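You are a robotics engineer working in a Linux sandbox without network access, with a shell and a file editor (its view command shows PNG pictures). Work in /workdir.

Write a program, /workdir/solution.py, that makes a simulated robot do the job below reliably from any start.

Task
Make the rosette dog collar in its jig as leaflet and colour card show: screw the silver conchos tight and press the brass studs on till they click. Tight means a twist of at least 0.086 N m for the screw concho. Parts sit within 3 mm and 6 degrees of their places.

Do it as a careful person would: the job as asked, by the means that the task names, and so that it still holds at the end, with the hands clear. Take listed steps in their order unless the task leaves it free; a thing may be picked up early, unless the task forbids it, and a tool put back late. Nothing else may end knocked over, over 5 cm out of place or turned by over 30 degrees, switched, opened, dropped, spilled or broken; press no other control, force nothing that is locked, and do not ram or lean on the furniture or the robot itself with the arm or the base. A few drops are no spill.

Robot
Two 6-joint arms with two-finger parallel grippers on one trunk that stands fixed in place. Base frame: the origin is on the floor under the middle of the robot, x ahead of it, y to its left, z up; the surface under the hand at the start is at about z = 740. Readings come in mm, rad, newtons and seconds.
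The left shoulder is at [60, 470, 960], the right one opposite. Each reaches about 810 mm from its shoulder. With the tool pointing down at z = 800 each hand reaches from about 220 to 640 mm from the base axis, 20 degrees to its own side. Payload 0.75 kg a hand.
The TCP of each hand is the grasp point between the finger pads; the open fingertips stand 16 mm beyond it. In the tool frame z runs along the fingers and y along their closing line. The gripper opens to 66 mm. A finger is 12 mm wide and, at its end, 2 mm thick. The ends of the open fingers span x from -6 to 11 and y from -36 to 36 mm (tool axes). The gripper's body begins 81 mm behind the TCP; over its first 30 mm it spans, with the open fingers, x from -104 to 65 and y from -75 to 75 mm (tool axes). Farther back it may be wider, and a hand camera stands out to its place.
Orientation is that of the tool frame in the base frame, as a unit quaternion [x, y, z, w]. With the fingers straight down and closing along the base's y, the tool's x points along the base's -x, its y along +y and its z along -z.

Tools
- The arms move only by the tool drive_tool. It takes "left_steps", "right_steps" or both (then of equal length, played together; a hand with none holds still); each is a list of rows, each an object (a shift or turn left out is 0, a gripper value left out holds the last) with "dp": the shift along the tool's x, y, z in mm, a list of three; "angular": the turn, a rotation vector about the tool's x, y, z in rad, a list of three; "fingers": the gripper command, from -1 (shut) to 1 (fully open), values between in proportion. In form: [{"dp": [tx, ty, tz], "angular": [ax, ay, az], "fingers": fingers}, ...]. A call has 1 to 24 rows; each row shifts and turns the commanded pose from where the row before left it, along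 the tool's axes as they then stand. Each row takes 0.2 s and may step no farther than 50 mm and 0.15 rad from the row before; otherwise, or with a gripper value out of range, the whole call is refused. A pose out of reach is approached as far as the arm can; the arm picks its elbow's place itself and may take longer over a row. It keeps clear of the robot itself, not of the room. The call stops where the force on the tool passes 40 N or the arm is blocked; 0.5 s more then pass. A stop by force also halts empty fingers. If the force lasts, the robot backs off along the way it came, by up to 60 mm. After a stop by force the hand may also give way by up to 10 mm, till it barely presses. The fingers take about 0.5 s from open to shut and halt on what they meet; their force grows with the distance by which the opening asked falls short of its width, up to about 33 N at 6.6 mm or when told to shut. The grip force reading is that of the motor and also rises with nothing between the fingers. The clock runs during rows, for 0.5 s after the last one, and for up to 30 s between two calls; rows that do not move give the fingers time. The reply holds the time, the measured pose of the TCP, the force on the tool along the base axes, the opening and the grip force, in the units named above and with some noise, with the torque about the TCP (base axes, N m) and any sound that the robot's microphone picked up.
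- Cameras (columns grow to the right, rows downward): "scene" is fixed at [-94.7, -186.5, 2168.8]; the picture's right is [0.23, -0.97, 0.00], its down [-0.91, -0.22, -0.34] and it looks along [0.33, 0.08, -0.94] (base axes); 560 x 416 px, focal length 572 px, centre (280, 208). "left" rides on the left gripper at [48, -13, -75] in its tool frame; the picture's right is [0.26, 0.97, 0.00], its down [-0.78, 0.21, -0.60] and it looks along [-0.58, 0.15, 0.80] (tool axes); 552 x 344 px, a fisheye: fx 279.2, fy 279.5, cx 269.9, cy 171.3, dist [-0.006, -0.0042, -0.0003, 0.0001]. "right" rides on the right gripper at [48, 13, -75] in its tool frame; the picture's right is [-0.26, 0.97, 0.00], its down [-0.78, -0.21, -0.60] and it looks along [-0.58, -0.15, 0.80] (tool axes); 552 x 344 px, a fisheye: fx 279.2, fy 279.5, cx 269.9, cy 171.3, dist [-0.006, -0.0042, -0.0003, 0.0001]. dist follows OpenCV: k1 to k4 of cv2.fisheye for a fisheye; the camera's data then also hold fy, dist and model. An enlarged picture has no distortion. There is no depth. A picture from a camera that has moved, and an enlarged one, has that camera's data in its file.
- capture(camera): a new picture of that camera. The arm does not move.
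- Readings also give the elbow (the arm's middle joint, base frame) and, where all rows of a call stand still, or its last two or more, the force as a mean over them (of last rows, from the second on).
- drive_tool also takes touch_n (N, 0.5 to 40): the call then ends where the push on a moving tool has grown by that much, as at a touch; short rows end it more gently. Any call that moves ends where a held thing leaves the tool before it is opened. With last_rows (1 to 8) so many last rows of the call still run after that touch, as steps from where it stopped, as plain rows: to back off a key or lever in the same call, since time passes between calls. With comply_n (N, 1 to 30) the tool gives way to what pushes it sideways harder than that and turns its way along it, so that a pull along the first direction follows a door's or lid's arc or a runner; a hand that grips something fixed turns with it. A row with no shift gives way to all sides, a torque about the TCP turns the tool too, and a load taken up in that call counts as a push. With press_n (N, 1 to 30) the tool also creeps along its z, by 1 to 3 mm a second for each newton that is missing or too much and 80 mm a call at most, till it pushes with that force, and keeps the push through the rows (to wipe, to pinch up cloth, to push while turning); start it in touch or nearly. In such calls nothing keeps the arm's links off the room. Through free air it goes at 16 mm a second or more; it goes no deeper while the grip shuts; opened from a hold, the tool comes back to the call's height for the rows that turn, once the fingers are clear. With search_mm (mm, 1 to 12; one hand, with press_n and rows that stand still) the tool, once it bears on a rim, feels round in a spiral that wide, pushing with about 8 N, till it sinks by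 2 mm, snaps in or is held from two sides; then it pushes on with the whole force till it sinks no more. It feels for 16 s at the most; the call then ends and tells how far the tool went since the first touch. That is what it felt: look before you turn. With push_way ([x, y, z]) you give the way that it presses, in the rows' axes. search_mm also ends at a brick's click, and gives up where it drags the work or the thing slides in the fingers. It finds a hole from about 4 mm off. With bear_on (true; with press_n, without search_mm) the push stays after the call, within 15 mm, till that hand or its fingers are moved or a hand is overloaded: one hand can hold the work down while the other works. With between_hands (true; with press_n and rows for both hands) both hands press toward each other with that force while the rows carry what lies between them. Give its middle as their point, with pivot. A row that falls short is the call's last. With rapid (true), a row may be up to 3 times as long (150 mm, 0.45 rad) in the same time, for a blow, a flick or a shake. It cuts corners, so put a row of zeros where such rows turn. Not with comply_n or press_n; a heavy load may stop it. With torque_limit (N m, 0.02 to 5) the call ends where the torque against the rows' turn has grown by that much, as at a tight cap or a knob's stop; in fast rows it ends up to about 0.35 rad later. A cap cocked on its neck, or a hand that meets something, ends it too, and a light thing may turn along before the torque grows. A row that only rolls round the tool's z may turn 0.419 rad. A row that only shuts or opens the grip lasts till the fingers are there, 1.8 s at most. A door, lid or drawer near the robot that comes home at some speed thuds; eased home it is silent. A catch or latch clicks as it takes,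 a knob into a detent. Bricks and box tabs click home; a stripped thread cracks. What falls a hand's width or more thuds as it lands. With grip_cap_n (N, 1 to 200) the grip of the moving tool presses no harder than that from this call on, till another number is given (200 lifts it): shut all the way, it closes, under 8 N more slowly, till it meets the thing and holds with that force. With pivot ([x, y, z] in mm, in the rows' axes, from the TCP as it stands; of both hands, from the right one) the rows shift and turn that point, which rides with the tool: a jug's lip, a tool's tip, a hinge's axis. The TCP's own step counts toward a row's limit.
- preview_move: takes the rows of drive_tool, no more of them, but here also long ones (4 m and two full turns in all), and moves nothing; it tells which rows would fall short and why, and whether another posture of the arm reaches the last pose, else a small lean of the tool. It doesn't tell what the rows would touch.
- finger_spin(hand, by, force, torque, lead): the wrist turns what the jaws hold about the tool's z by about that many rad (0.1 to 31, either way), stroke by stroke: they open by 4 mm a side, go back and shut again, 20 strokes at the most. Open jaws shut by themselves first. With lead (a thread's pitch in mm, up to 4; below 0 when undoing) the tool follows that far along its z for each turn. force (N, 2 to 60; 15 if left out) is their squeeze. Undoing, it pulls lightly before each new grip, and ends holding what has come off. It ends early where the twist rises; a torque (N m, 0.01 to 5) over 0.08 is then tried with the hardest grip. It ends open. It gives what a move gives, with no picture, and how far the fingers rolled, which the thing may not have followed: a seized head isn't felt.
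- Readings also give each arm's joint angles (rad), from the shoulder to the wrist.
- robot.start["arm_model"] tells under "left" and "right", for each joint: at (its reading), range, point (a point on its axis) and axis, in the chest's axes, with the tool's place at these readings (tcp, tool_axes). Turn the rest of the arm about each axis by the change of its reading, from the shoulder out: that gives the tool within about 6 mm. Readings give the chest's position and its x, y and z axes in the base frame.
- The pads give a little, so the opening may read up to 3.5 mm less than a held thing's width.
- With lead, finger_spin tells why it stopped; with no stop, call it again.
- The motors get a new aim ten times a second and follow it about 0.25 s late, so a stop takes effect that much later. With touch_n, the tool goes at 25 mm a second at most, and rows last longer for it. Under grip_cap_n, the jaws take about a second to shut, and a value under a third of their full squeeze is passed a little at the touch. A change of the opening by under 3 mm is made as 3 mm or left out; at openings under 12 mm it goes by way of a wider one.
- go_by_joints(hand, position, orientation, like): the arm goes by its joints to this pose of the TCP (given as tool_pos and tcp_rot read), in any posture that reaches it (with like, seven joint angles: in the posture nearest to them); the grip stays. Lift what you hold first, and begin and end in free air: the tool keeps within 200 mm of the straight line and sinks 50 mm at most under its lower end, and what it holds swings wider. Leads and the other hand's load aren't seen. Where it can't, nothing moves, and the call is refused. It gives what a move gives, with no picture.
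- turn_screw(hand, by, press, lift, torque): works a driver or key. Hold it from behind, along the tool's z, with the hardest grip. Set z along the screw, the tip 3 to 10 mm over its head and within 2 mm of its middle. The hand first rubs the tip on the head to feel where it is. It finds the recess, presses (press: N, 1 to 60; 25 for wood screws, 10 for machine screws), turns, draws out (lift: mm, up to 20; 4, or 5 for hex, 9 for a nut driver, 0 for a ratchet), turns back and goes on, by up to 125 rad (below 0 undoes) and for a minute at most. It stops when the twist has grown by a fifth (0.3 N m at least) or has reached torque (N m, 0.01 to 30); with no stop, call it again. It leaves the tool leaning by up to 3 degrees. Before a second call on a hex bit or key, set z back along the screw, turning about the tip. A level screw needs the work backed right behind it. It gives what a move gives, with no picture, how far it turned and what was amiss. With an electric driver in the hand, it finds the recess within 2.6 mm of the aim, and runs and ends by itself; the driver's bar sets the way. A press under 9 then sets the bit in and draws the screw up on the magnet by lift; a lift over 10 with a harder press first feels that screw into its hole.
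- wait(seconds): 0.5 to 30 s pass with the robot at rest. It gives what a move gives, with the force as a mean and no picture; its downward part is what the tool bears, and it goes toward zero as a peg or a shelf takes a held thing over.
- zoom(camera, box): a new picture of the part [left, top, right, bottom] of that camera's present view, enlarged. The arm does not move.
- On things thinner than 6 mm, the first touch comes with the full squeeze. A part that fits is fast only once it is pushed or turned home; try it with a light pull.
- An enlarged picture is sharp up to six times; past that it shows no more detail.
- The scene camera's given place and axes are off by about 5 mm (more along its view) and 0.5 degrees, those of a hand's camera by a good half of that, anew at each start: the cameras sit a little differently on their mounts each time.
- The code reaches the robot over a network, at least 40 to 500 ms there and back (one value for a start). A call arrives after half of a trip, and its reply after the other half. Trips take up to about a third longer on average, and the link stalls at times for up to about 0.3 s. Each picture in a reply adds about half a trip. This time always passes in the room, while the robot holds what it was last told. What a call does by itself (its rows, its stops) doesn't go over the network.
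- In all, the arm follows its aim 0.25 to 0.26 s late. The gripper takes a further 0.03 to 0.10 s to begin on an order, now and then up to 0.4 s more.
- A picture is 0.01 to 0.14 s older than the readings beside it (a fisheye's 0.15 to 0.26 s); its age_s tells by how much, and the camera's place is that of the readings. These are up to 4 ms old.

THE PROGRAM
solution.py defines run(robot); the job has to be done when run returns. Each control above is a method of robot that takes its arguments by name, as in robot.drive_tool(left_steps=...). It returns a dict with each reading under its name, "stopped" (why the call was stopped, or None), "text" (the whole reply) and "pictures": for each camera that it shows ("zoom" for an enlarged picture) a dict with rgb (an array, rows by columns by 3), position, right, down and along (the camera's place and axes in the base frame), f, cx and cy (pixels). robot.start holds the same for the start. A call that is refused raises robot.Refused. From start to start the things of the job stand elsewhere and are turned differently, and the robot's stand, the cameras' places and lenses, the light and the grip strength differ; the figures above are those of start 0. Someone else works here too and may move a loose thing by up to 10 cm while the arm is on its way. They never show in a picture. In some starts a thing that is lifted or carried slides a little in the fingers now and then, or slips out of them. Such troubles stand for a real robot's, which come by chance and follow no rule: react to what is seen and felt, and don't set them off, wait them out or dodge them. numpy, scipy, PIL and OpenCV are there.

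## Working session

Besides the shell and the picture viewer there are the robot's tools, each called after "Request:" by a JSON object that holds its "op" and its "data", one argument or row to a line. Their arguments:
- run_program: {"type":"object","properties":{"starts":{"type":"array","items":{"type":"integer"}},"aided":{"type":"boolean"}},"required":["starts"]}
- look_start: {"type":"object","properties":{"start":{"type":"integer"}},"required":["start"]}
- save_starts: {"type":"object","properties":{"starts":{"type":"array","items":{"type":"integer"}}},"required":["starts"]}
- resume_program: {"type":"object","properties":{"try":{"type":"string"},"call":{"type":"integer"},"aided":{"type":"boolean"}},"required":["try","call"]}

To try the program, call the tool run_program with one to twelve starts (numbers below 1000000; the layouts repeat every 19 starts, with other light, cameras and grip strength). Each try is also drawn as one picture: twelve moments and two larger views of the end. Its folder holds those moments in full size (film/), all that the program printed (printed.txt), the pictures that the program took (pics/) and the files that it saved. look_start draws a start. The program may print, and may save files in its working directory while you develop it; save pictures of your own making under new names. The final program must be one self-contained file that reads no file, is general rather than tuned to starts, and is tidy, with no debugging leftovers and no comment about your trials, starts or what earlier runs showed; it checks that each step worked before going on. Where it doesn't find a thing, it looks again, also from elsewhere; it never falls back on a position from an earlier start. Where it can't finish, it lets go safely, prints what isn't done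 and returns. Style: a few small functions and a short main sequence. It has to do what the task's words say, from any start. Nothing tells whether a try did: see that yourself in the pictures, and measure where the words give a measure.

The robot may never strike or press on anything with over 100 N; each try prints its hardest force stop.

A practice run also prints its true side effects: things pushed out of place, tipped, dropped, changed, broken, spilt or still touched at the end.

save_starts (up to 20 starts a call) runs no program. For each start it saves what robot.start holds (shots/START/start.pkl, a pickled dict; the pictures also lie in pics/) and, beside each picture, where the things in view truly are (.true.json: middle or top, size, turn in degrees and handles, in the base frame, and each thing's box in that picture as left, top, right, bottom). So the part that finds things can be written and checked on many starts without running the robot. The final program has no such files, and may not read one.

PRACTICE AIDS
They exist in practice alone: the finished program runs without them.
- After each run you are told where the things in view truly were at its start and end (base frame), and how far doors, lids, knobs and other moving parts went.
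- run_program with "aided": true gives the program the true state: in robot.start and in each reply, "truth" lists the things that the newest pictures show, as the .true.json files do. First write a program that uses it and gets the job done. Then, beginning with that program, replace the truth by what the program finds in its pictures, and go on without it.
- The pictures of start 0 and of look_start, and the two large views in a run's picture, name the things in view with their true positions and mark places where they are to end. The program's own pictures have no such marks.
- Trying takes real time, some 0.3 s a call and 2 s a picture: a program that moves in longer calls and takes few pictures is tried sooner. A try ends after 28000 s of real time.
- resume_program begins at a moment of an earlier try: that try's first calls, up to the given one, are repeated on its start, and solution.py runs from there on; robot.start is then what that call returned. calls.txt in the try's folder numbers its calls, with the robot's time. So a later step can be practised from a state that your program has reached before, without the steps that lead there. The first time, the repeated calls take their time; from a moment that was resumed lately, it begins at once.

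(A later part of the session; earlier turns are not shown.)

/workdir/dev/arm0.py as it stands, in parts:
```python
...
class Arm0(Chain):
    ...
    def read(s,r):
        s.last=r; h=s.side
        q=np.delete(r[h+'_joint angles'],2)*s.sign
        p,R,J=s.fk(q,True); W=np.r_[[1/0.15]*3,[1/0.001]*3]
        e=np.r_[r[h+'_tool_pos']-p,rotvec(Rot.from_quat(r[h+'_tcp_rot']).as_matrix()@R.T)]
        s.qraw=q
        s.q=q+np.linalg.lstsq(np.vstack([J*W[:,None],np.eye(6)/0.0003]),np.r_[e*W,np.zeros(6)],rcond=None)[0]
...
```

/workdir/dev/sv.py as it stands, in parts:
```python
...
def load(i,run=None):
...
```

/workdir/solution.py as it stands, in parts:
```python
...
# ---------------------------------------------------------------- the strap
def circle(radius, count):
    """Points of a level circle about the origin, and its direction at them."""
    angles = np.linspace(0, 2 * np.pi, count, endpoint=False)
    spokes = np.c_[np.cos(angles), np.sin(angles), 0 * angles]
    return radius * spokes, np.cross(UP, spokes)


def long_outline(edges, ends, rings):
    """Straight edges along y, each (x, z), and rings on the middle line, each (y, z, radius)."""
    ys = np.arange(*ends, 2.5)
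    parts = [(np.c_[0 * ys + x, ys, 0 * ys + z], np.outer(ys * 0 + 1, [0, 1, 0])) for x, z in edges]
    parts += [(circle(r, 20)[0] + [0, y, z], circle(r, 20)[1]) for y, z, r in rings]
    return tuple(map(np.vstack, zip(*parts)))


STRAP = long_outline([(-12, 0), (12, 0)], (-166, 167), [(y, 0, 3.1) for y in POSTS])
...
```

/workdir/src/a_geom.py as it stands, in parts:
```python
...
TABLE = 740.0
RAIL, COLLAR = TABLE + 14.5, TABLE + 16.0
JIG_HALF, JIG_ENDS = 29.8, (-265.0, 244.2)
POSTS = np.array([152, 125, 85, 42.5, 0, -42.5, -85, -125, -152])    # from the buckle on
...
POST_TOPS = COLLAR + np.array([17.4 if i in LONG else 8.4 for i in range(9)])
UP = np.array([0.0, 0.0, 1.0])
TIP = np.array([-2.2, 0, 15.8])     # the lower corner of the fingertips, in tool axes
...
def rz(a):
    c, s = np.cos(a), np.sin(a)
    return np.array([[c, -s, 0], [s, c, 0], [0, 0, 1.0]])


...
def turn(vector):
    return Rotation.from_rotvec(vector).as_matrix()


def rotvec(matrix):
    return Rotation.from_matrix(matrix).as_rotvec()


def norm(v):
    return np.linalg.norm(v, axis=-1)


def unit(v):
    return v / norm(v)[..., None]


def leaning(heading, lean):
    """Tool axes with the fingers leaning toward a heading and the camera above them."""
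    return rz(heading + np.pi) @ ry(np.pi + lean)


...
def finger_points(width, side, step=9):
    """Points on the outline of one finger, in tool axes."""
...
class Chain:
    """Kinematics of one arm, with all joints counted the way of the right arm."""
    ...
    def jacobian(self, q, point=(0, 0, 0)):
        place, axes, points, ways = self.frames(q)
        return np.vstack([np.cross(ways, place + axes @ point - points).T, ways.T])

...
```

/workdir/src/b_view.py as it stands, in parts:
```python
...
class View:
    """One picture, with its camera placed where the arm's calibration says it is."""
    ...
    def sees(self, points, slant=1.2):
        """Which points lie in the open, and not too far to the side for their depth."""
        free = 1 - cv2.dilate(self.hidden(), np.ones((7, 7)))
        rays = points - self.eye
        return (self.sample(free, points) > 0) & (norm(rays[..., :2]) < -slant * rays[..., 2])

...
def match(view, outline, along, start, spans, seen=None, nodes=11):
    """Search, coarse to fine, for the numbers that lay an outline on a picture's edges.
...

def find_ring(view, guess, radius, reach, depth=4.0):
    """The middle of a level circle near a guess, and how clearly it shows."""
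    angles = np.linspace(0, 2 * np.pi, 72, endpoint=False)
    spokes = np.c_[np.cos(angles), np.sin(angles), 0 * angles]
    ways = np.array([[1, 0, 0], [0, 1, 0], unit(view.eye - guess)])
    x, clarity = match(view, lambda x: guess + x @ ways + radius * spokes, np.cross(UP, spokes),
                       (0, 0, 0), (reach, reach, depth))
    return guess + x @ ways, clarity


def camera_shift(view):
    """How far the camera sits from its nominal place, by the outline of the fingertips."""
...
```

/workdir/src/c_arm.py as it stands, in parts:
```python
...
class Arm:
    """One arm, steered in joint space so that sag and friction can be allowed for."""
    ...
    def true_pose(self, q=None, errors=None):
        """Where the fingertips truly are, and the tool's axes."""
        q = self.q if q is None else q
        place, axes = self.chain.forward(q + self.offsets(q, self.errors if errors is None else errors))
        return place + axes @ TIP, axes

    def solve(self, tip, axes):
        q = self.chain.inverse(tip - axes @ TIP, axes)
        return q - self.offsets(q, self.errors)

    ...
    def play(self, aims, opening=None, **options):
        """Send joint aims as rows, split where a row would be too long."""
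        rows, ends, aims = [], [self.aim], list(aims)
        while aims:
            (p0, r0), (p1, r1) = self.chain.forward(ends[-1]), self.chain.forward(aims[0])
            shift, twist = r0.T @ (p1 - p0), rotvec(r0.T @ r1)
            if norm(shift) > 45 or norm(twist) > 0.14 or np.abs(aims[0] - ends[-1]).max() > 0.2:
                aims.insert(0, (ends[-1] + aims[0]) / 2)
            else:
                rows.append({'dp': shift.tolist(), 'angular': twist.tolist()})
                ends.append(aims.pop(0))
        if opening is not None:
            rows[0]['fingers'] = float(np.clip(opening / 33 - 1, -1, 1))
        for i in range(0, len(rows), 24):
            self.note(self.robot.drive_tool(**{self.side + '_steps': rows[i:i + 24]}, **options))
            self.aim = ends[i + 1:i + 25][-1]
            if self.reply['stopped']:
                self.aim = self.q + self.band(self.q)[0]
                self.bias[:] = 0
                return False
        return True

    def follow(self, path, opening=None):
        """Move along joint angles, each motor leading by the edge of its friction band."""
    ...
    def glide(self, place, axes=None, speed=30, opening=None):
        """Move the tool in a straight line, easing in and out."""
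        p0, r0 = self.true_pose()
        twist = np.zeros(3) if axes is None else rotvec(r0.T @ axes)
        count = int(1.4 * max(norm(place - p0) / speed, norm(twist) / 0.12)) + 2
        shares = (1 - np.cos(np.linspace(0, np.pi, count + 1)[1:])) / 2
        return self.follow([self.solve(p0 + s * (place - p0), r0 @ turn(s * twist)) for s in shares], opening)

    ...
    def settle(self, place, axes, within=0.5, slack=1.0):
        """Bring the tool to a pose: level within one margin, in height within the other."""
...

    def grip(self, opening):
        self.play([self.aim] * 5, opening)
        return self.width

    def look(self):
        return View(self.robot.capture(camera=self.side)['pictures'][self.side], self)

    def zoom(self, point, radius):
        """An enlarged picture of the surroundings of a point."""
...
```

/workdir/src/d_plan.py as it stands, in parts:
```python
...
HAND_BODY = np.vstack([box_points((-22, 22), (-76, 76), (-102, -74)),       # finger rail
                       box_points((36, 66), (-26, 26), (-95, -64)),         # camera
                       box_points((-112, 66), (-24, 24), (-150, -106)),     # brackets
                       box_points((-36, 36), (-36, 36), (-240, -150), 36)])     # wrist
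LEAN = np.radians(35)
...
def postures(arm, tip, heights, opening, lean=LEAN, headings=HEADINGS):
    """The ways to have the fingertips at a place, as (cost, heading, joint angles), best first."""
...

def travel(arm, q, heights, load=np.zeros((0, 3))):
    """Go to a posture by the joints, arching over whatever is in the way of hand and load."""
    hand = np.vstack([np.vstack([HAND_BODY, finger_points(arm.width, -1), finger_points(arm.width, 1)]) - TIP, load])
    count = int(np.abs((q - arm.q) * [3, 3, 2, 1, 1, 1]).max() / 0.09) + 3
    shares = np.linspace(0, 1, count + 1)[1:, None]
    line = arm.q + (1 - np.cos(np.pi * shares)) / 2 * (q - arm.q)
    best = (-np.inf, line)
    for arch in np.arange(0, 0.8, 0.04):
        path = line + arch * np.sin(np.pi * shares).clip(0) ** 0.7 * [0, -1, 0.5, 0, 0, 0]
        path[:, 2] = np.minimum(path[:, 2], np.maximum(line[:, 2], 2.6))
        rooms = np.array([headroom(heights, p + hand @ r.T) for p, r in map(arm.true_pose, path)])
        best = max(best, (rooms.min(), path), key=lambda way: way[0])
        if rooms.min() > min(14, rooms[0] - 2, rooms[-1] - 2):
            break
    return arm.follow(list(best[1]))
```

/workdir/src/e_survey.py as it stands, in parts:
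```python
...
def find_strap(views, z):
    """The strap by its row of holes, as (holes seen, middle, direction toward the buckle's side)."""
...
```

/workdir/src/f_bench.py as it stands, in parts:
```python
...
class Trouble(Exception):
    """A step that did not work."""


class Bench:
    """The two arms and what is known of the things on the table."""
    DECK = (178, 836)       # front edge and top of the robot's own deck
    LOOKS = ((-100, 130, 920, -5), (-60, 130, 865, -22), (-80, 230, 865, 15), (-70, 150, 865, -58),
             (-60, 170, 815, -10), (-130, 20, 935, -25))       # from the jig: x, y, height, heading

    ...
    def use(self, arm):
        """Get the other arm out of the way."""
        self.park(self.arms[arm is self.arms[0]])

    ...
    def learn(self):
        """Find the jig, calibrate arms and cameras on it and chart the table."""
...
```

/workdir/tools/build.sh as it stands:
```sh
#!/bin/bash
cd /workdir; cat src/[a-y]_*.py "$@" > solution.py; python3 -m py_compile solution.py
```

```bash
cd /workdir; cat dev/t7.py | head -30; cat tools/par.sh; python3 - <<'E'
import re
s=open('src/c_arm.py').read()
s=s.replace("""    def grip(self, opening):
""","""    def lower(self, place, axes, step=2.0):
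        \"\"\"Go straight down to a place in short steps; False where something stops the hand before.\"\"\"
        stalls, bias = 0, self.bias
        while (z := self.true_pose()[0][2]) > place[2] + 0.4 and stalls < 3:
            drop = min(step, z - place[2] + 0.4)
            self.follow([self.solve(np.r_[place[:2], z - drop], axes)])
            stalls = stalls + 1 if z - self.true_pose()[0][2] < 0.25 * drop else 0
            bias = bias if stalls else self.bias
        self.bias = bias
        return stalls < 3

    def grip(self, opening):
""")
s=s.replace("self.bias[:] = 0","self.bias = np.zeros(6)")
open('src/c_arm.py','w').write(s)
E
cat > src/g_strap.py <<'E'

# ---------------------------------------------------------------- the strap
def long_outline(edges, ends, rings):
    """Straight edges along y, each (x, z), and rings on the middle line, each (y, z, radius)."""
    ys = np.arange(*ends, 2.5)
    parts = [(np.c_[0 * ys + x, ys, 0 * ys + z], np.outer(ys * 0 + 1, [0, 1, 0])) for x, z in edges]
    parts += [(circle(r, 20)[0] + [0, y, z], circle(r, 20)[1]) for y, z, r in rings]
    return tuple(map(np.vstack, zip(*parts)))


STRAP = long_outline([(-12, 0), (12, 0)], (-166, 167), [(y, 0, 3.1) for y in POSTS])


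def find_long(view, outline, middle, axes, reach):
    """Middle and axes of the strap or the jig, starting from a guess, and how clearly it shows."""
    points, along = middle + outline[0] @ axes.T, outline[1] @ axes.T
    shown = view.sees(points, 1.0)
    if shown.sum() < 30:
        return middle, axes, 0
    points, along = points[shown], along[shown]
    pivot = middle + axes[:, 1] * ((points.mean(0) - middle) @ axes[:, 1])
    ways = np.array([axes[:, 0], axes[:, 1], unit(view.eye - pivot)])
    swing = 1 / (1.5 * norm(points.std(0)))

    def moved(x, points=points):
        x = np.pad(x, (0, 5 - len(x)))
        twist = turn(swing * (x[2] * UP + x[4] * axes[:, 0]))
        return pivot + x[[0, 1, 3]] @ ways + (points - pivot) @ twist.T

    x, _ = match(view, moved, along, (0, 0, 0), (reach, reach, min(reach, 3)), nodes=13)
    x, clarity = match(view, moved, along, np.r_[x, 0, 0], (0.5, 0.5, 0.5, 3, 3), nodes=7)
    return moved(x, middle), (moved(x, middle + axes.T) - moved(x, middle)).T, clarity


def sight_collar(bench, view):
    """Middle and axes of the collar's top as this view has them."""
    edges = [(s * JIG_HALF, TABLE if s * (view.eye[0] - bench.jig[0]) > JIG_HALF else RAIL) for s in (-1, 1)]
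    edges = np.array(edges + [(-16.5, RAIL), (16.5, RAIL)]) - [0, COLLAR]
    outline = long_outline(edges, (-220, 180), [(y, z - COLLAR - 1.5, 2.1) for y, z in zip(POSTS, POST_TOPS)] * 2)
    middle, axes, clarity = find_long(view, outline, np.r_[bench.jig, COLLAR], np.eye(3), 5)
    require(clarity > 0.5, 'the collar does not show in the jig')
    return middle, axes


def strap_grip(bench, middle, axes):
    """The best way to take the strap that also serves over the jig: arm, place along it, tool axes in its frame."""
    heights, grips = bench.heights(), []
    for arm, out in zip(bench.arms, (1, -1)):
        heading = np.arctan2(*(-out * axes[1::-1, 1]))
        for along, lean in itertools.product(out * np.array([0, 21, 42.5, 64, 85]), np.radians([35, 40])):
            there = postures(arm, middle + along * axes[:, 1] - 6 * UP, heights, 38, lean, [heading])
            here = postures(arm, np.r_[bench.jig + [0, along], COLLAR + 1], heights, 32, lean, [-out * np.pi / 2])
            if there and here:
                cost = there[0][0] + here[0][0] + abs(along) / 80 + lean
                grips.append((cost, arm, along, leaning(-out * np.pi / 2, lean)))
    require(grips, 'no hand can bring the strap to the jig')
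    return min(grips, key=lambda grip: grip[0])[1:]


def take_strap(bench, arm, middle, axes, along, tool):
    """Come down on the strap, looking on the way, and grip it by its edges."""
    pose = lambda rise: (middle + along * axes[:, 1] + (rise - 6.5) * UP, rz(rotvec(axes)[2]) @ tool)
    travel(arm, arm.solve(*pose(45)), bench.heights())
    for reach, rise in ((8, 14), (3, 0)):
        middle, axes, clarity = find_long(arm.look(), STRAP, middle, axes, reach)
        require(clarity > 0.6, 'the strap is not where it was')
        arm.glide(*pose(rise))
    arm.settle(*pose(0), 0.8)
    require(20 < arm.grip(0) < 26, 'the strap is not in the fingers')
    tip, tool = arm.true_pose()
    arm.glide(np.r_[tip[:2], COLLAR + 28])
    return tool.T @ (middle - tip), tool.T @ axes


def strap_in_hand(arm, offset, skew):
    """The strap's middle and axes in the tool's frame, measured anew."""
    view = arm.look()
    middle, axes, clarity = find_long(view, STRAP, view.tip + view.tool @ offset, view.tool @ skew, 4)
    require(clarity > 0.55 and arm.width > 20, 'the strap has slipped out')
    return view.tool.T @ (middle - view.tip), view.tool.T @ axes


def lay_strap(bench, middle, axes):
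    """Measure the posts with the empty hand, then bring the strap and lower it onto them."""
    arm, along, tool = strap_grip(bench, middle, axes)
    bench.use(arm)
    travel(arm, arm.solve(np.r_[bench.jig + [0, along], COLLAR + 24], tool), bench.heights(), 38)
    seat, lie = sight_collar(bench, arm.look())
    offset, skew = take_strap(bench, arm, middle, axes, along, tool)
    pose = lambda rise: (seat + (4 + rise) * lie[:, 2] - lie @ skew.T @ offset, lie @ skew.T)
    for rise in (28, 22):
        offset, skew = strap_in_hand(arm, offset, skew)
        arm.glide(*pose(rise))
    offset, skew = strap_in_hand(arm, offset, skew)
    arm.settle(*pose(19.5))
    arm.lower(*pose(3))
    arm.grip(32)
    arm.glide(*pose(26))
    middle, axes, clarity = find_long(arm.look(), STRAP, seat + 4 * UP, lie, 3)
    require(clarity > 0.5 and norm(middle - seat - 4 * UP) < 3, 'the strap does not lie on its posts')
E
python3 - <<'E'
s=open('/workdir/src/b_view.py').read()
s=s.replace('''def find_ring(view, guess, radius, reach, depth=4.0):
    """The middle of a level circle near a guess, and how clearly it shows."""
    angles = np.linspace(0, 2 * np.pi, 72, endpoint=False)
    spokes = np.c_[np.cos(angles), np.sin(angles), 0 * angles]
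    ways = np.array([[1, 0, 0], [0, 1, 0], unit(view.eye - guess)])
    x, clarity = match(view, lambda x: guess + x @ ways + radius * spokes, np.cross(UP, spokes),
                       (0, 0, 0), (reach, reach, depth))
    return guess + x @ ways, clarity
''','''def circle(radius, count):
    """Points of a level circle about the origin, and its direction at them."""
    angles = np.linspace(0, 2 * np.pi, count, endpoint=False)
    spokes = np.c_[np.cos(angles), np.sin(angles), 0 * angles]
    return radius * spokes, np.cross(UP, spokes)


def find_rings(view, guess, rings, reach, depth=4.0):
    """The place of a round thing near a guess, by its level rings (radius, height), and how clearly it shows."""
    points = np.vstack([circle(radius, 72)[0] + height * UP for radius, height in rings])
    along = np.tile(circle(1, 72)[1], (len(rings), 1))
    ways = np.array([[1, 0, 0], [0, 1, 0], unit(view.eye - guess)])
    x, clarity = match(view, lambda x: guess + x @ ways + points, along, (0, 0, 0), (reach, reach, depth))
    return guess + x @ ways, clarity
''')
open('/workdir/src/b_view.py','w').write(s)
s=open('/workdir/src/f_bench.py').read()
s=s.replace('''    """A step that did not work."""

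''','''    """A step that did not work."""


def require(condition, complaint):
    if not condition:
        raise Trouble(complaint)

''')
open('/workdir/src/f_bench.py','w').write(s)
s=open('/workdir/src/d_plan.py').read()
s=s.replace('''def travel(arm, q, heights, load=np.zeros((0, 3))):
    """Go to a posture by the joints, arching over whatever is in the way of hand and load."""
    hand = np.vstack([np.vstack([HAND_BODY, finger_points(arm.width, -1), finger_points(arm.width, 1)]) - TIP, load])
''','''def travel(arm, q, heights, opening=None):
    """Go to a posture by the joints, arching over whatever is in the hand's way."""
    hand = np.vstack([HAND_BODY] + [finger_points(opening or arm.width, side) for side in (-1, 1)]) - TIP
''').replace("return arm.follow(list(best[1]))","return arm.follow(list(best[1]), opening)")
open('/workdir/src/d_plan.py','w').write(s)
E
cat > dev/hook.py <<'E'

import pickle, time, functools
np.set_printoptions(linewidth=200,suppress=True,precision=2)
LOG=[]
_View=View.__init__
def _init(s,picture,arm):
    _View(s,picture,arm); LOG.append(('pic',arm.side,dict(picture=picture,q=s.q,width=s.width,errors=arm.errors.copy(),shift=arm.camera_shift.copy(),tint=arm.table_tint,tag=TAG[0],truth=TRUTH[0],call=CALLS[0])))
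View.__init__=_init
TAG=['']; TRUTH=[None]; CALLS=[0]
_play=Arm.play
def _pl(s,aims,*a,**k):
    r=_play(s,aims,*a,**k); LOG.append(('play',s.side,dict(aim=s.aim.copy(),q=s.q.copy(),tip=s.true_pose()[0],force=s.reply[s.side+'_force'],torque=s.reply[s.side+'_wrist_torque'],call=CALLS[0],tag=TAG[0],width=s.width,errors=s.errors))); return r
Arm.play=_pl
def _rings(f):
    def g(view,guess,rings,*a,**k):
        r=f(view,guess,rings,*a,**k); print(f'  rings#{CALLS[0]} {TAG[0]}',rings[0][0],'at',r[0],'d',r[0]-guess,'c %.2f'%r[1]); LOG.append(('rings',CALLS[0],guess,rings,r)); return r
    return g
find_rings=_rings(find_rings)
def _long(f):
    def g(view,o,m,ax,*a,**k):
        r=f(view,o,m,ax,*a,**k); print(f'  long#{CALLS[0]}','strap' if o is STRAP else 'jig',r[0],'d',r[0]-m,np.degrees(rotvec(r[1]@ax.T)),'c %.2f'%r[2]); return r
    return g
find_long=_long(find_long)
def _move(name):
    f=getattr(Arm,name)
    def g(s,place,axes,*a,**k):
        c=CALLS[0]; r=f(s,place,axes,*a,**k); p,R=s.true_pose(); print(f'  {name}#{CALLS[0]}',r,CALLS[0]-c,'calls, off',p-place,'%.1f deg'%np.degrees(norm(rotvec(R@axes.T)))); return r
    setattr(Arm,name,g)
_move('settle'); _move('lower')
class Spy:
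    def __init__(s,r): s.r=r; s.start=r.start; s.Refused=r.Refused; TRUTH[0]=r.start.get('truth')
    def __getattr__(s,n):
        def f(**k):
            r=getattr(s.r,n)(**k); CALLS[0]+=1
            if r.get('truth'): TRUTH[0]=r['truth']
            if n not in('capture','zoom'):
                LOG.append(('call',n,k,{a:b for a,b in r.items() if a not in('truth','pictures')},CALLS[0]))
                ex=[l[:200] for l in r['text'].split('\n') if not l.startswith(('t:','left','right','chest'))or 'reach' in l or 'short' in l]
                if r['stopped'] or ex: print('  #',CALLS[0],r['stopped'],ex)
            return r
        return f
def save(): pickle.dump(LOG,open('log.pkl','wb'))
def truth(name,near=None):
    T=[t for t in TRUTH[0] or [] if name in t['name']]
    if near is None: return T
    t=min(T,key=lambda t:norm(np.array(t['centre'][:2])-near[:2])); return t['centre'],t['yaw'],t['tilt']
def checkpoint(B,name=None):
    st=dict(calls=CALLS[0],bench={k:v for k,v in vars(B).items() if k not in('arms','parts')},parts=[dict(vars(p)) for p in B.parts],
            arms=[{k:v for k,v in vars(a).items() if k not in('robot','chain','lens')}|dict(chain_=vars(a.chain),lens_={k:v for k,v in vars(a.lens).items() if k!='arm'}) for a in B.arms])
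    pickle.dump(st,open(f'state{CALLS[0]}.pkl','wb')); print('CHECKPOINT',name,CALLS[0])
def restore(robot,path):
    st=pickle.load(open(path,'rb')); CALLS[0]=st['calls']; B=Bench.__new__(Bench); vars(B).update(st['bench']); B.arms=[]; B.parts=[]
    for d in st['parts']: p=Part.__new__(Part); vars(p).update(d); B.parts.append(p)
    for d in st['arms']:
        a=Arm.__new__(Arm); a.chain=Chain.__new__(Chain); vars(a.chain).update(d.pop('chain_')); a.lens=View.__new__(View); vars(a.lens).update(d.pop('lens_')); a.lens.arm=a; vars(a).update(d); a.robot=robot; B.arms.append(a)
    return B
def run(robot):
    robot=Spy(robot)
    try: main(robot)
    finally: save()
def ang(R): return np.degrees(rotvec(R))
E
cat > dev/e14.py <<'E'
def main(robot):
    TAG[0]='survey'; B=Bench(robot); V=B.learn(); print('jig',B.jig,CALLS)
    n,mid,way=find_strap(V,758); ax=rz(np.arctan2(-way[0],way[1])); TAG[0]='strap'
    lay_strap(B,mid,ax)
    checkpoint(B)
E
tools/build.sh dev/hook.py dev/e14.py
```

```text
exec(open('/workdir/dev/sv.py').read())
def things(T):
    out=[]
    for k,names in(('large',('purple','teal','red')),('small',('white','orange','yellow'))):
        R=sorted([t['centre'] for t in T if k in t['name']],key=lambda c:-c[1])
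        out+=[(n,np.r_[c[:2],762]) for n,c in zip(names,R)]
    out+=[(t['name'].split()[-1],np.r_[t['centre'][:2],748]) for t in T if 'stud' in t['name'] or 'concho' in t['name']]
    return out
if __name__=='__main__':
  St={}
  for i in range(19):
    arms,V,T,jig=loadc(i)
    for v in V:
        lg=v.logs(); seen=1-v.hidden().astype(np.float32)
        G=grid((jig[0]-120,0),(85,450),5,TABLE); ok=(v.sample(seen,G)>.9)&(norm((G-v.eye)[...,:2])<1.2*(v.eye[2]-TABLE))
        if ok.sum()<200: continue
        c=v.sample(lg,G)[ok]; w=c[:,0]-c[:,2]; tab=np.median(c[w<np.percentile(w,40)],0)
        St.setdefault('table',[]).append(np.r_[tab[0]-tab[1],tab[2]-tab[1],tab[1]])
        for n,p in things(T):
            if norm((p-v.eye)[:2])>0.9*(v.eye[2]-TABLE): continue
            r={'stud':7,'concho':9.2}.get(n,18.3 if n in('purple','teal','red') else 13)
            px=v.project(p)
            if not(25<px[0]<527 and 25<px[1]<319) or seen[int(px[1])-20:int(px[1])+20,int(px[0])-20:int(px[0])+20].min()<1: continue
            if (i+len(St[ 'table']))%2: continue
            p,cl=find_ring(v,p,r,11,.1)
            if cl<0.55: continue
            a=np.arange(12)*np.pi/6; c=np.median(v.sample(lg,(p+0.62*r*np.c_[np.cos(a),np.sin(a),0*a])[None])[0],0)
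            St.setdefault(n,[]).append(np.r_[c[0]-c[1],c[2]-c[1],c[1]-tab[1],(c-tab)[0]-(c-tab)[1],(c-tab)[2]-(c-tab)[1]])
            if n=='red':
                c=v.sample(lg,(p+[-30,20,-10])[None,None])[0,0]; St.setdefault('wood',[]).append(np.r_[c[0]-c[1],c[2]-c[1],c[1]-tab[1],(c-tab)[0]-(c-tab)[1],(c-tab)[2]-(c-tab)[1]])
(OMP_NUM_THREADS=1 OPENBLAS_NUM_THREADS=1 python3 $1 0 > /tmp/a0.txt 2>&1 & OMP_NUM_THREADS=1 OPENBLAS_NUM_THREADS=1 python3 $1 1 > /tmp/a1.txt 2>&1; wait); cat /tmp/a0.txt /tmp/a1.txt | sort -n -s -k1,1
```

Request:
{"op": "run_program", "data": {
  "starts": [11,4,8,13],
  "aided": true
}}

```text
start 11: the program ran to its end; ended at 245 s after 94 calls; force stops 0; side effects: none; picture: runs/023_start11/film.png
truly, at the start (base frame, mm): face strap middle [407.0, 3.0, 756.0], turned -95.0 degrees; large leather rosette middle [379.0, 335.0, 760.0], turned -96.0 degrees; large leather rosette middle [373.0, 277.0, 760.0], turned -96.0 degrees; large leather rosette middle [385.0, 392.0, 760.0], turned -96.0 degrees; small leather rosette middle [314.0, 283.0, 760.0], turned -96.0 degrees; small leather rosette middle [325.0, 398.0, 760.0], turned -96.0 degrees; small leather rosette middle [319.0, 340.0, 760.0], turned -96.0 degrees; screw concho middle [423.0, -400.0, 745.0], turned -110.0 degrees; screw concho middle [343.0, -340.0, 745.0], turned 154.0 degrees; screw concho middle [341.0, -84.0, 745.0], turned -14.0 degrees; brass stud middle [384.0, 222.0, 746.0], turned -2.0 degrees; brass stud middle [440.0, -278.0, 746.0], turned 100.0 degrees; brass stud middle [330.0, 113.0, 746.0], turned -107.0 degrees; brass stud middle [303.0, -2.0, 746.0], turned 62.0 degrees; brass stud middle [415.0, -238.0, 746.0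], turned -72.0 degrees; brass stud middle [291.0, 172.0, 746.0], turned 61.0 degrees
truly, at the end (base frame, mm): face strap middle [486.0, 20.0, 758.0], turned -90.0 degrees; large leather rosette middle [379.0, 335.0, 760.0], turned -96.0 degrees; large leather rosette middle [373.0, 277.0, 760.0], turned -96.0 degrees; large leather rosette middle [385.0, 392.0, 760.0], turned -96.0 degrees; small leather rosette middle [314.0, 283.0, 760.0], turned -96.0 degrees; small leather rosette middle [325.0, 398.0, 760.0], turned -96.0 degrees; small leather rosette middle [319.0, 340.0, 760.0], turned -96.0 degrees; screw concho middle [423.0, -400.0, 745.0], turned -110.0 degrees; screw concho middle [343.0, -340.0, 745.0], turned 154.0 degrees; screw concho middle [341.0, -84.0, 745.0], turned -14.0 degrees; brass stud middle [440.0, -278.0, 746.0], turned 100.0 degrees; brass stud middle [330.0, 113.0, 746.0], turned -107.0 degrees; brass stud middle [303.0, -2.0, 746.0], turned 62.0 degrees; brass stud middle [415.0, -238.0, 746.0], turned -72.0 degrees; brass stud middle [291.0, 172.0, 746.0], turned 61.0 degrees; collar strap middle [487.0, 11.0, 763.0], turned -90.0 degrees
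jig [489.47  20.23] [53]
  long#57 jig [489.85  18.93 757.  ] d [ 0.38 -1.3   1.  ] [0.23 0.   0.01] c 0.77
  long#59 strap [409.76   2.39 757.16] d [ 0.77 -0.51 -0.84] [ 0.41 -0.04  0.13] c 0.87
  long#61 strap [409.71   2.29 756.92] d [-0.05 -0.1  -0.25] [-0.1   0.01  0.03] c 0.91
  settle#71 True 9 calls, off [-0.58 -0.34 -0.27] 0.5 deg
  long#74 strap [409.34   3.79 789.52] d [1.46 0.02 0.17] [-0.73  0.07  0.3 ] c 0.74
  long#76 strap [490.9   16.67 789.39] d [ 0.25 -0.81  0.29] [0.31 0.   0.  ] c 0.81
  long#78 strap [489.47  19.92 781.29] d [-0.15  0.25 -0.27] [ 0.01  0.   -0.01] c 0.82
  settle#81 True 3 calls, off [-0.37 -0.31 -0.33] 0.5 deg
  lower#91 True 10 calls, off [-1.14  0.88 -0.87] 0.4 deg
  long#94 strap [488.73  19.38 760.06] d [-1.12  0.45 -0.94] [-0.17 -0.    0.19] c 0.83
CHECKPOINT None 94

start 4: the program ran to its end; ended at 236 s after 86 calls; force stops 0; side effects: none; picture: runs/023_start4/film.png
truly, at the start (base frame, mm): face strap middle [352.0, 57.0, 756.0], turned -96.0 degrees; large leather rosette middle [340.0, 410.0, 760.0], turned -80.0 degrees; large leather rosette middle [351.0, 352.0, 760.0], turned -80.0 degrees; large leather rosette middle [330.0, 467.0, 760.0], turned -80.0 degrees; small leather rosette middle [292.0, 342.0, 760.0], turned -80.0 degrees; small leather rosette middle [271.0, 456.0, 760.0], turned -80.0 degrees; small leather rosette middle [281.0, 399.0, 760.0], turned -80.0 degrees; screw concho middle [258.0, 29.0, 745.0], turned -152.0 degrees; screw concho middle [300.0, -222.0, 745.0], turned 14.0 degrees; screw concho middle [362.0, -307.0, 745.0], turned -158.0 degrees; brass stud middle [228.0, 91.0, 746.0], turned -57.0 degrees; brass stud middle [288.0, 264.0, 746.0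], turned 21.0 degrees; brass stud middle [268.0, -115.0, 746.0], turned -39.0 degrees; brass stud middle [232.0, 136.0, 746.0], turned -96.0 degrees; brass stud middle [362.0, -172.0, 746.0], turned 168.0 degrees; strap rest middle [352.0, 57.0, 747.0], turned -96.0 degrees
truly, at the end (base frame, mm): face strap middle [437.0, 69.0, 758.0], turned -90.0 degrees; large leather rosette middle [340.0, 410.0, 760.0], turned -80.0 degrees; large leather rosette middle [351.0, 352.0, 760.0], turned -80.0 degrees; large leather rosette middle [330.0, 467.0, 760.0], turned -80.0 degrees; small leather rosette middle [292.0, 342.0, 760.0], turned -80.0 degrees; small leather rosette middle [271.0, 456.0, 760.0], turned -80.0 degrees; small leather rosette middle [281.0, 399.0, 760.0], turned -80.0 degrees; screw concho middle [258.0, 29.0, 745.0], turned -152.0 degrees; screw concho middle [300.0, -222.0, 745.0], turned 14.0 degrees; screw concho middle [362.0, -307.0, 745.0], turned -158.0 degrees; brass stud middle [228.0, 91.0, 746.0], turned -57.0 degrees; brass stud middle [288.0, 264.0, 746.0], turned 21.0 degrees; brass stud middle [268.0, -115.0, 746.0], turned -39.0 degrees; brass stud middle [338.0, -103.0, 746.0], turned 56.0 degrees; brass stud middle [232.0, 136.0, 746.0], turned -96.0 degrees; brass stud middle [362.0, -172.0, 746.0], turned 168.0 degrees
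jig [437.38  67.19] [53]
  long#58 jig [436.92  68.48 754.51] d [-0.46  1.29 -1.49] [-0.5  -0.   -0.14] c 0.76
  long#60 strap [351.41  54.5  755.2 ] d [-0.35 -0.28 -2.8 ] [-0.1   0.01 -0.58] c 0.89
  long#62 strap [351.83  54.51 754.68] d [ 0.42  0.01 -0.52] [-0.35  0.04  0.03] c 0.90
  settle#64 True 1 calls, off [-0.02 -0.79 -0.56] 0.4 deg
  long#67 strap [352.08  54.48 786.56] d [ 0.19 -0.27 -0.07] [-0.22  0.02 -0.15] c 0.73
  long#69 strap [437.05  66.72 790.14] d [0.45 0.13 0.04] [ 0.65 -0.01  0.03] c 0.70
  long#71 strap [437.41  68.1  782.95] d [-0.62 -0.22 -0.24] [ 0.11 -0.   -0.1 ] c 0.78
  settle#76 True 5 calls, off [ 0.14  0.28 -0.1 ] 1.2 deg
  lower#83 True 7 calls, off [ 0.02 -0.55 -0.07] 0.1 deg
  long#86 strap [436.42  67.58 757.48] d [-0.49 -0.9  -1.03] [ 0.41 -0.   -0.06] c 0.84
CHECKPOINT None 86

start 8: the program ran to its end; ended at 206 s after 85 calls; force stops 0; side effects: none; picture: runs/023_start8/film.png
truly, at the start (base frame, mm): face strap middle [518.0, -7.0, 756.0], turned -89.0 degrees; large leather rosette middle [498.0, 324.0, 760.0], turned -86.0 degrees; large leather rosette middle [503.0, 266.0, 760.0], turned -86.0 degrees; large leather rosette middle [494.0, 382.0, 760.0], turned -86.0 degrees; small leather rosette middle [443.0, 262.0, 760.0], turned -86.0 degrees; small leather rosette middle [434.0, 377.0, 760.0], turned -86.0 degrees; small leather rosette middle [438.0, 319.0, 760.0], turned -86.0 degrees; screw concho middle [532.0, -299.0, 745.0], turned -35.0 degrees; screw concho middle [452.0, -113.0, 745.0], turned 28.0 degrees; screw concho middle [412.0, -196.0, 745.0], turned 39.0 degrees; brass stud middle [385.0, -58.0, 746.0], turned 134.0 degrees; brass stud middle [440.0, 92.0,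 746.0], turned 132.0 degrees; brass stud middle [670.0, -139.0, 746.0], turned 78.0 degrees; brass stud middle [479.0, -274.0, 746.0], turned 138.0 degrees; brass stud middle [412.0, 137.0, 746.0], turned -52.0 degrees; brass stud middle [468.0, 55.0, 746.0], turned -8.0 degrees
truly, at the end (base frame, mm): face strap middle [588.0, 21.0, 758.0], turned -90.0 degrees; large leather rosette middle [498.0, 324.0, 760.0], turned -86.0 degrees; large leather rosette middle [503.0, 266.0, 760.0], turned -86.0 degrees; large leather rosette middle [494.0, 382.0, 760.0], turned -86.0 degrees; small leather rosette middle [443.0, 262.0, 760.0], turned -86.0 degrees; small leather rosette middle [434.0, 377.0, 760.0], turned -86.0 degrees; small leather rosette middle [438.0, 319.0, 760.0], turned -86.0 degrees; screw concho middle [532.0, -299.0, 745.0], turned -35.0 degrees; screw concho middle [452.0, -113.0, 745.0], turned 28.0 degrees; screw concho middle [412.0, -196.0, 745.0], turned 39.0 degrees; brass stud middle [385.0, -58.0, 746.0], turned 134.0 degrees; brass stud middle [440.0, 92.0, 746.0], turned 132.0 degrees; brass stud middle [670.0, -139.0, 746.0], turned 78.0 degrees; brass stud middle [479.0, -274.0, 746.0], turned 138.0 degrees; brass stud middle [412.0, 137.0, 746.0], turned -52.0 degrees; brass stud middle [468.0, 55.0, 746.0], turned -8.0 degrees
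jig [591.57  19.61] [54]
  long#59 jig [591.85  17.37 755.72] d [ 0.28 -2.24 -0.28] [-0.13  0.   -0.12] c 0.75
  long#61 strap [522.02  -8.65 756.5 ] d [-0.4 -0.2 -1.5] [-0.1  -0.   -0.15] c 0.91
  long#63 strap [522.19  -8.91 756.16] d [ 0.18 -0.26 -0.34] [ 0.16  0.   -0.  ] c 0.89
  settle#64 True 0 calls, off [-0.43 -0.46  0.97] 0.1 deg
  long#67 strap [523.7   -9.21 788.07] d [ 0.54 -0.62  2.91] [-2.18 -0.07  0.22] c 0.75
  long#69 strap [590.92  15.3  789.9 ] d [-0.12 -0.03 -2.28] [ 2.   -0.02 -0.17] c 0.73
  long#71 strap [592.81  18.52 779.25] d [-0.13 -0.18 -0.84] [ 0.57 -0.   -0.04] c 0.76
  settle#72 True 1 calls, off [-0.03 -0.01  0.51] 1.0 deg
  lower#82 True 10 calls, off [0.37 1.16 0.23] 0.4 deg
  long#85 strap [592.54  18.67 758.72] d [ 0.69  1.3  -1.  ] [ 0.   -0.    0.03] c 0.89
CHECKPOINT None 85

start 13: the program ran to its end; ended at 221 s after 82 calls; force stops 0; side effects: none; picture: runs/023_start13/film.png
truly, at the start (base frame, mm): face strap middle [394.0, 108.0, 756.0], turned -85.0 degrees; large leather rosette middle [382.0, 413.0, 760.0], turned -82.0 degrees; large leather rosette middle [390.0, 355.0, 760.0], turned -82.0 degrees; large leather rosette middle [374.0, 470.0, 760.0], turned -82.0 degrees; small leather rosette middle [330.0, 347.0, 760.0], turned -82.0 degrees; small leather rosette middle [314.0, 462.0, 760.0], turned -82.0 degrees; small leather rosette middle [322.0, 405.0, 760.0], turned -82.0 degrees; screw concho middle [287.0, 18.0, 745.0], turned 73.0 degrees; screw concho middle [546.0, -229.0, 745.0], turned -146.0 degrees; screw concho middle [419.0, -274.0, 745.0], turned 112.0 degrees; brass stud middle [338.0, 73.0, 746.0], turned 42.0 degrees; brass stud middle [411.0, -103.0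, 746.0], turned -168.0 degrees; brass stud middle [363.0, -137.0, 746.0], turned -141.0 degrees; brass stud middle [332.0, 168.0, 746.0], turned -54.0 degrees; brass stud middle [329.0, 281.0, 746.0], turned -69.0 degrees; brass stud middle [305.0, -160.0, 746.0], turned 122.0 degrees
truly, at the end (base frame, mm): face strap middle [487.0, 71.0, 758.0], turned -90.0 degrees; large leather rosette middle [382.0, 413.0, 760.0], turned -82.0 degrees; large leather rosette middle [390.0, 355.0, 760.0], turned -82.0 degrees; large leather rosette middle [374.0, 470.0, 760.0], turned -82.0 degrees; small leather rosette middle [330.0, 347.0, 760.0], turned -82.0 degrees; small leather rosette middle [314.0, 462.0, 760.0], turned -82.0 degrees; small leather rosette middle [322.0, 405.0, 760.0], turned -82.0 degrees; screw concho middle [287.0, 18.0, 745.0], turned 73.0 degrees; screw concho middle [546.0, -229.0, 745.0], turned -146.0 degrees; screw concho middle [419.0, -274.0, 745.0], turned 112.0 degrees; brass stud middle [338.0, 73.0, 746.0], turned 42.0 degrees; brass stud middle [411.0, -103.0, 746.0], turned -168.0 degrees; brass stud middle [363.0, -137.0, 746.0], turned -141.0 degrees; brass stud middle [305.0, -160.0, 746.0], turned 122.0 degrees; collar strap middle [487.0, 61.0, 763.0], turned -90.0 degrees; strap rest middle [394.0, 108.0, 747.0], turned -85.0 degrees
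jig [484.16  71.8 ] [53]
  long#57 jig [486.4   70.4  756.23] d [ 2.24 -1.4   0.23] [ 0.    0.   -0.11] c 0.76
  long#59 strap [392.97 109.08 757.22] d [ 1.66 -2.59 -0.78] [0.   0.   0.36] c 0.89
  long#61 strap [393.56 109.09 757.02] d [ 0.59  0.01 -0.19] [ 0.21  0.02 -0.  ] c 0.94
  settle#62 True 0 calls, off [-0.35  0.29  0.15] 0.2 deg
  long#65 strap [395.73 109.59 789.14] d [2.9  0.25 0.86] [-0.39 -0.03  0.38] c 0.64
  long#67 strap [488.    70.38 790.68] d [ 0.02 -0.42 -0.3 ] [ 0.22 -0.   -0.05] c 0.80
  long#69 strap [486.07  70.71 779.2 ] d [-0.14  0.29 -0.33] [-0.1  -0.    0.05] c 0.81
  settle#69 True 0 calls, off [-0.35  0.3  -0.53] 0.3 deg
  lower#79 True 10 calls, off [-0.06 -0.05 -0.25] 0.5 deg
  long#82 strap [485.98  71.15 759.02] d [-0.41  0.75 -1.21] [-0.    0.    0.24] c 0.80
CHECKPOINT None 82
```

```bash
cd /workdir
cat > dev/e15.py <<'E'
class Part: pass
POST=[(0.95,0),(2.1,-1.5)]
def wrench(a): return np.r_[a.reply[a.side+'_force'],a.reply[a.side+'_wrist_torque']]
def main(robot):
    B=restore(robot,'/workdir/runs/023_start11/state94.pkl'); a=B.arms[0]; H=B.heights()
    post=B.post(1); stud=np.array([330+2.5,113,740.]); rings=[(7,8)]
    _,hp,_=postures(a,post+2*UP,H,24)[0]; Rp=leaning(hp,LEAN)
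    W=postures(a,stud+2*UP,H,26); _,hs,_=min(W,key=lambda w:w[0]+0.1*abs(w[2][5]-a.solve(post,Rp)[5])); Rs=leaning(hs,LEAN); print('headings',np.degrees([hp,hs]))
    eye=lambda R: R@(a.lens.mount+a.camera_shift-TIP)*[1,1,0]
    TAG[0]='post'; travel(a,a.solve(post+12*UP-eye(Rp),Rp),H,66)
    post,c=find_rings(a.zoom(post,14),post,POST,5,.1)
    a.glide(post+5*UP-Rp[:,2]*[14,14,0]/.574); p2,c=find_rings(a.zoom(post,14),post,POST,2,.1)
    TAG[0]='stud'; travel(a,a.solve(stud+45*UP,Rs),H); stud,c=find_rings(a.look(),stud,rings,8,.1)
    a.glide(stud+16*UP,Rs,opening=26); stud,c=find_rings(a.zoom(stud+6*UP,14),stud,rings,3,.1); find_rings(a.zoom(stud+6*UP,14),stud,rings,1,4)
    a.glide(stud+5*UP,Rs); a.lower(stud-8*UP,Rs); z=a.true_pose()[0][2]; print('touch',z,wrench(a)); stud[2]=z
    a.settle(stud+2.5*UP,Rs,0.7,0.5); stud,c=find_rings(a.zoom(stud+6*UP,14),stud,rings,2,.1)
    print('width',a.grip(0),a.reply['left_gripper_force']); TAG[0]='held'; v=a.zoom(stud+6*UP,14); stud,c=find_rings(v,stud,rings,2,.1); off=v.tool.T@(stud-v.tip); print('in hand',off,stud-v.tip)
    a.glide(v.tip+35*UP); travel(a,a.solve(post+20*UP-Rp@off,Rp),H)
    a.glide(post+5*UP-Rp[:,2]*[14,14,0]/.574-Rp@off,Rp); TAG[0]='short'; v=a.zoom(post,24); find_rings(v,post,POST,2,.1); stud,c=find_rings(v,v.tip+v.tool@off,rings,2,.1); off=v.tool.T@(stud-v.tip)
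    a.glide(post+3*UP-Rp@off,Rp); a.settle(post+1.5*UP-Rp@off,Rp,0.5,0.8); a.zoom(post,24)
    a.lower(post-8*UP-Rp@off,Rp,1.5); TAG[0]='press'; a.zoom(post,24)
    a.follow([a.q]); checkpoint(B)
    print('post',post,'off',off,'Rp',hp)
    K=np.array([80,80,80,20,20,20.]); base=a.aim.copy(); w0=wrench(a); q0=a.q.copy(); p0,R0=a.true_pose()
    for F in(3,6,9,12,16,20,24,28):
        J=a.chain.jacobian(a.q,TIP+off); J[:3]/=1000; tau=J.T@[0,0,-F,0,0,0]
        a.play([base+(a.q-q0)+tau/K]*2); p,R=a.true_pose(); Jt=a.chain.jacobian(a.q); Jt[:3]/=1000
        d=(a.aim-a.q)-(base-q0); t=-Jt.T@(wrench(a)-w0)
        print(F,'dF',wrench(a)-w0,'tip',p-p0,'rot',ang(R@R0.T),'\n    d',d*1000,'tau',t,'K',t/d,truth('stud',post))
    a.zoom(post,24)
    a.play([base+a.q-q0]*3); print(a.true_pose()[0]-p0); a.grip(24); a.zoom(post,24); a.glide(a.true_pose()[0]+30*UP); a.zoom(post,24)
E
tools/build.sh dev/hook.py dev/e15.py; cat runs/023_start11/calls.txt | tail -2
```

```text
93 244.5 s drive_tool
94 244.9 s capture
```

Request:
{"op": "resume_program", "data": {
  "try": "023_start11",
  "call": 94,
  "aided": true
}}

```text
start 11: the program ran to its end; ended at 346 s after 71 calls; force stops 5, the hardest at 61 N; side effects: collar strap tipped; collar strap was pushed out of place; picture: runs/024_start11/film.png
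truly, at the start (base frame, mm): face strap middle [407.0, 3.0, 756.0], turned -95.0 degrees; large leather rosette middle [379.0, 335.0, 760.0], turned -96.0 degrees; large leather rosette middle [373.0, 277.0, 760.0], turned -96.0 degrees; large leather rosette middle [385.0, 392.0, 760.0], turned -96.0 degrees; small leather rosette middle [314.0, 283.0, 760.0], turned -96.0 degrees; small leather rosette middle [325.0, 398.0, 760.0], turned -96.0 degrees; small leather rosette middle [319.0, 340.0, 760.0], turned -96.0 degrees; screw concho middle [423.0, -400.0, 745.0], turned -110.0 degrees; screw concho middle [343.0, -340.0, 745.0], turned 154.0 degrees; screw concho middle [341.0, -84.0, 745.0], turned -14.0 degrees; brass stud middle [384.0, 222.0, 746.0], turned -2.0 degrees; brass stud middle [440.0, -278.0, 746.0], turned 100.0 degrees; brass stud middle [330.0, 113.0, 746.0], turned -107.0 degrees; brass stud middle [303.0, -2.0, 746.0], turned 62.0 degrees; brass stud middle [415.0, -238.0, 746.0], turned -72.0 degrees; brass stud middle [291.0, 172.0, 746.0], turned 61.0 degrees
truly, at the end (base frame, mm): face strap middle [445.0, 19.0, 742.0], turned -90.0 degrees; large leather rosette middle [379.0, 335.0, 760.0], turned -96.0 degrees; large leather rosette middle [373.0, 277.0, 760.0], turned -96.0 degrees; small leather rosette middle [314.0, 283.0, 760.0], turned -96.0 degrees; small leather rosette middle [325.0, 398.0, 760.0], turned -96.0 degrees; small leather rosette middle [319.0, 340.0, 760.0], turned -96.0 degrees; screw concho middle [423.0, -400.0, 745.0], turned -110.0 degrees; screw concho middle [343.0, -340.0, 745.0], turned 154.0 degrees; screw concho middle [341.0, -84.0, 745.0], turned -14.0 degrees; brass stud middle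 [384.0, 222.0, 746.0], turned -2.0 degrees; brass stud middle [440.0, -278.0, 746.0], turned 100.0 degrees; brass stud middle [488.0, 143.0, 758.0], turned -146.0 degrees; brass stud middle [303.0, -2.0, 746.0], turned 62.0 degrees; brass stud middle [415.0, -238.0, 746.0], turned -72.0 degrees; brass stud middle [291.0, 172.0, 746.0], turned 61.0 degrees; collar strap middle [443.0, 10.0, 751.0], turned -90.0 degrees
e stop); the commanded pose is now the measured one']
16 dF [  7.3  -10.6   -1.9   -0.19  -0.05  -0.16] tip [-0.67 -1.38 -6.56] rot [-1.06  0.78 -0.86] 
    d [  2.64 -15.13  -0.08   8.49  10.49  -6.34] tau [ 2.24  1.66  4.03 -0.5   2.77 -0.03] K [   845.45   -109.87 -48477.05    -59.42    264.52      4.9 ] ([486.0, 144.0, 758.0], -144.0, 0)
  # 157 stopped in row 5 (left hand): the force on the tool passed its limit at 61 N (the readings are from after the stop); the commanded pose is now the measured one ['stops so far: 3, the hardest at 61 N', 'stopped in row 5 (left hand): the force on the tool passed its limit at 61 N (the readings are from after the stop); the commanded pose is now the measured one']
20 dF [ 7.   -9.4  -2.4  -0.1  -0.04 -0.14] tip [-0.33 -1.45 -6.57] rot [-1.26  1.08 -1.12] 
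    d [  2.64 -15.13  -0.08   8.49  10.49  -6.34] tau [ 1.81  1.11  3.46 -0.48  2.47 -0.06] K [   685.21    -73.33 -41574.56    -56.34    235.04      9.32] ([487.0, 144.0, 758.0], -144.0, 0)
  # 158 stopped in row 4 (left hand): the force on the tool passed its limit at 59 N (the readings are from after the stop); the commanded pose is now the measured one ['stops so far: 4, the hardest at 61 N', 'stopped in row 4 (left hand): the force on the tool passed its limit at 59 N (the readings are from after the stop); the commanded pose is now the measured one']
24 dF [  7.1  -10.    -3.8   -0.1   -0.03  -0.13] tip [-0.15 -1.69 -6.29] rot [-1.33  1.2  -1.5 ] 
    d [  2.64 -15.11  -0.08   8.49  10.49  -6.34] tau [ 2.02  0.47  3.27 -0.33  2.62 -0.05] K [   764.97    -30.92 -39375.95    -38.78    249.92      8.57] ([487.0, 144.0, 758.0], -145.0, 0)
  # 159 stopped in row 4 (left hand): the force on the tool passed its limit at 58 N (the readings are from after the stop); the commanded pose is now the measured one ['stops so far: 5, the hardest at 61 N', 'stopped in row 4 (left hand): the force on the tool passed its limit at 58 N (the readings are from after the stop); the commanded pose is now the measured one']
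28 dF [ 6.9  -9.6  -3.1  -0.14 -0.04 -0.19] tip [ 0.26 -1.85 -6.4 ] rot [-1.79  1.24 -2.09] 
    d [  2.64 -15.04  -0.08   8.49  10.49  -6.34] tau [ 1.98  0.79  3.36 -0.4   2.57 -0.08] K [   750.06    -52.19 -40380.93    -46.85    245.02     13.25] ([487.0, 144.0, 758.0], -145.0, 1)
  # 161 None ['stops so far: 5, the hardest at 61 N']
[ 1.09 -2.81 -6.27]
  # 162 None ['stops so far: 5, the hardest at 61 N']
  # 164 None ['stops so far: 5, the hardest at 61 N']
```

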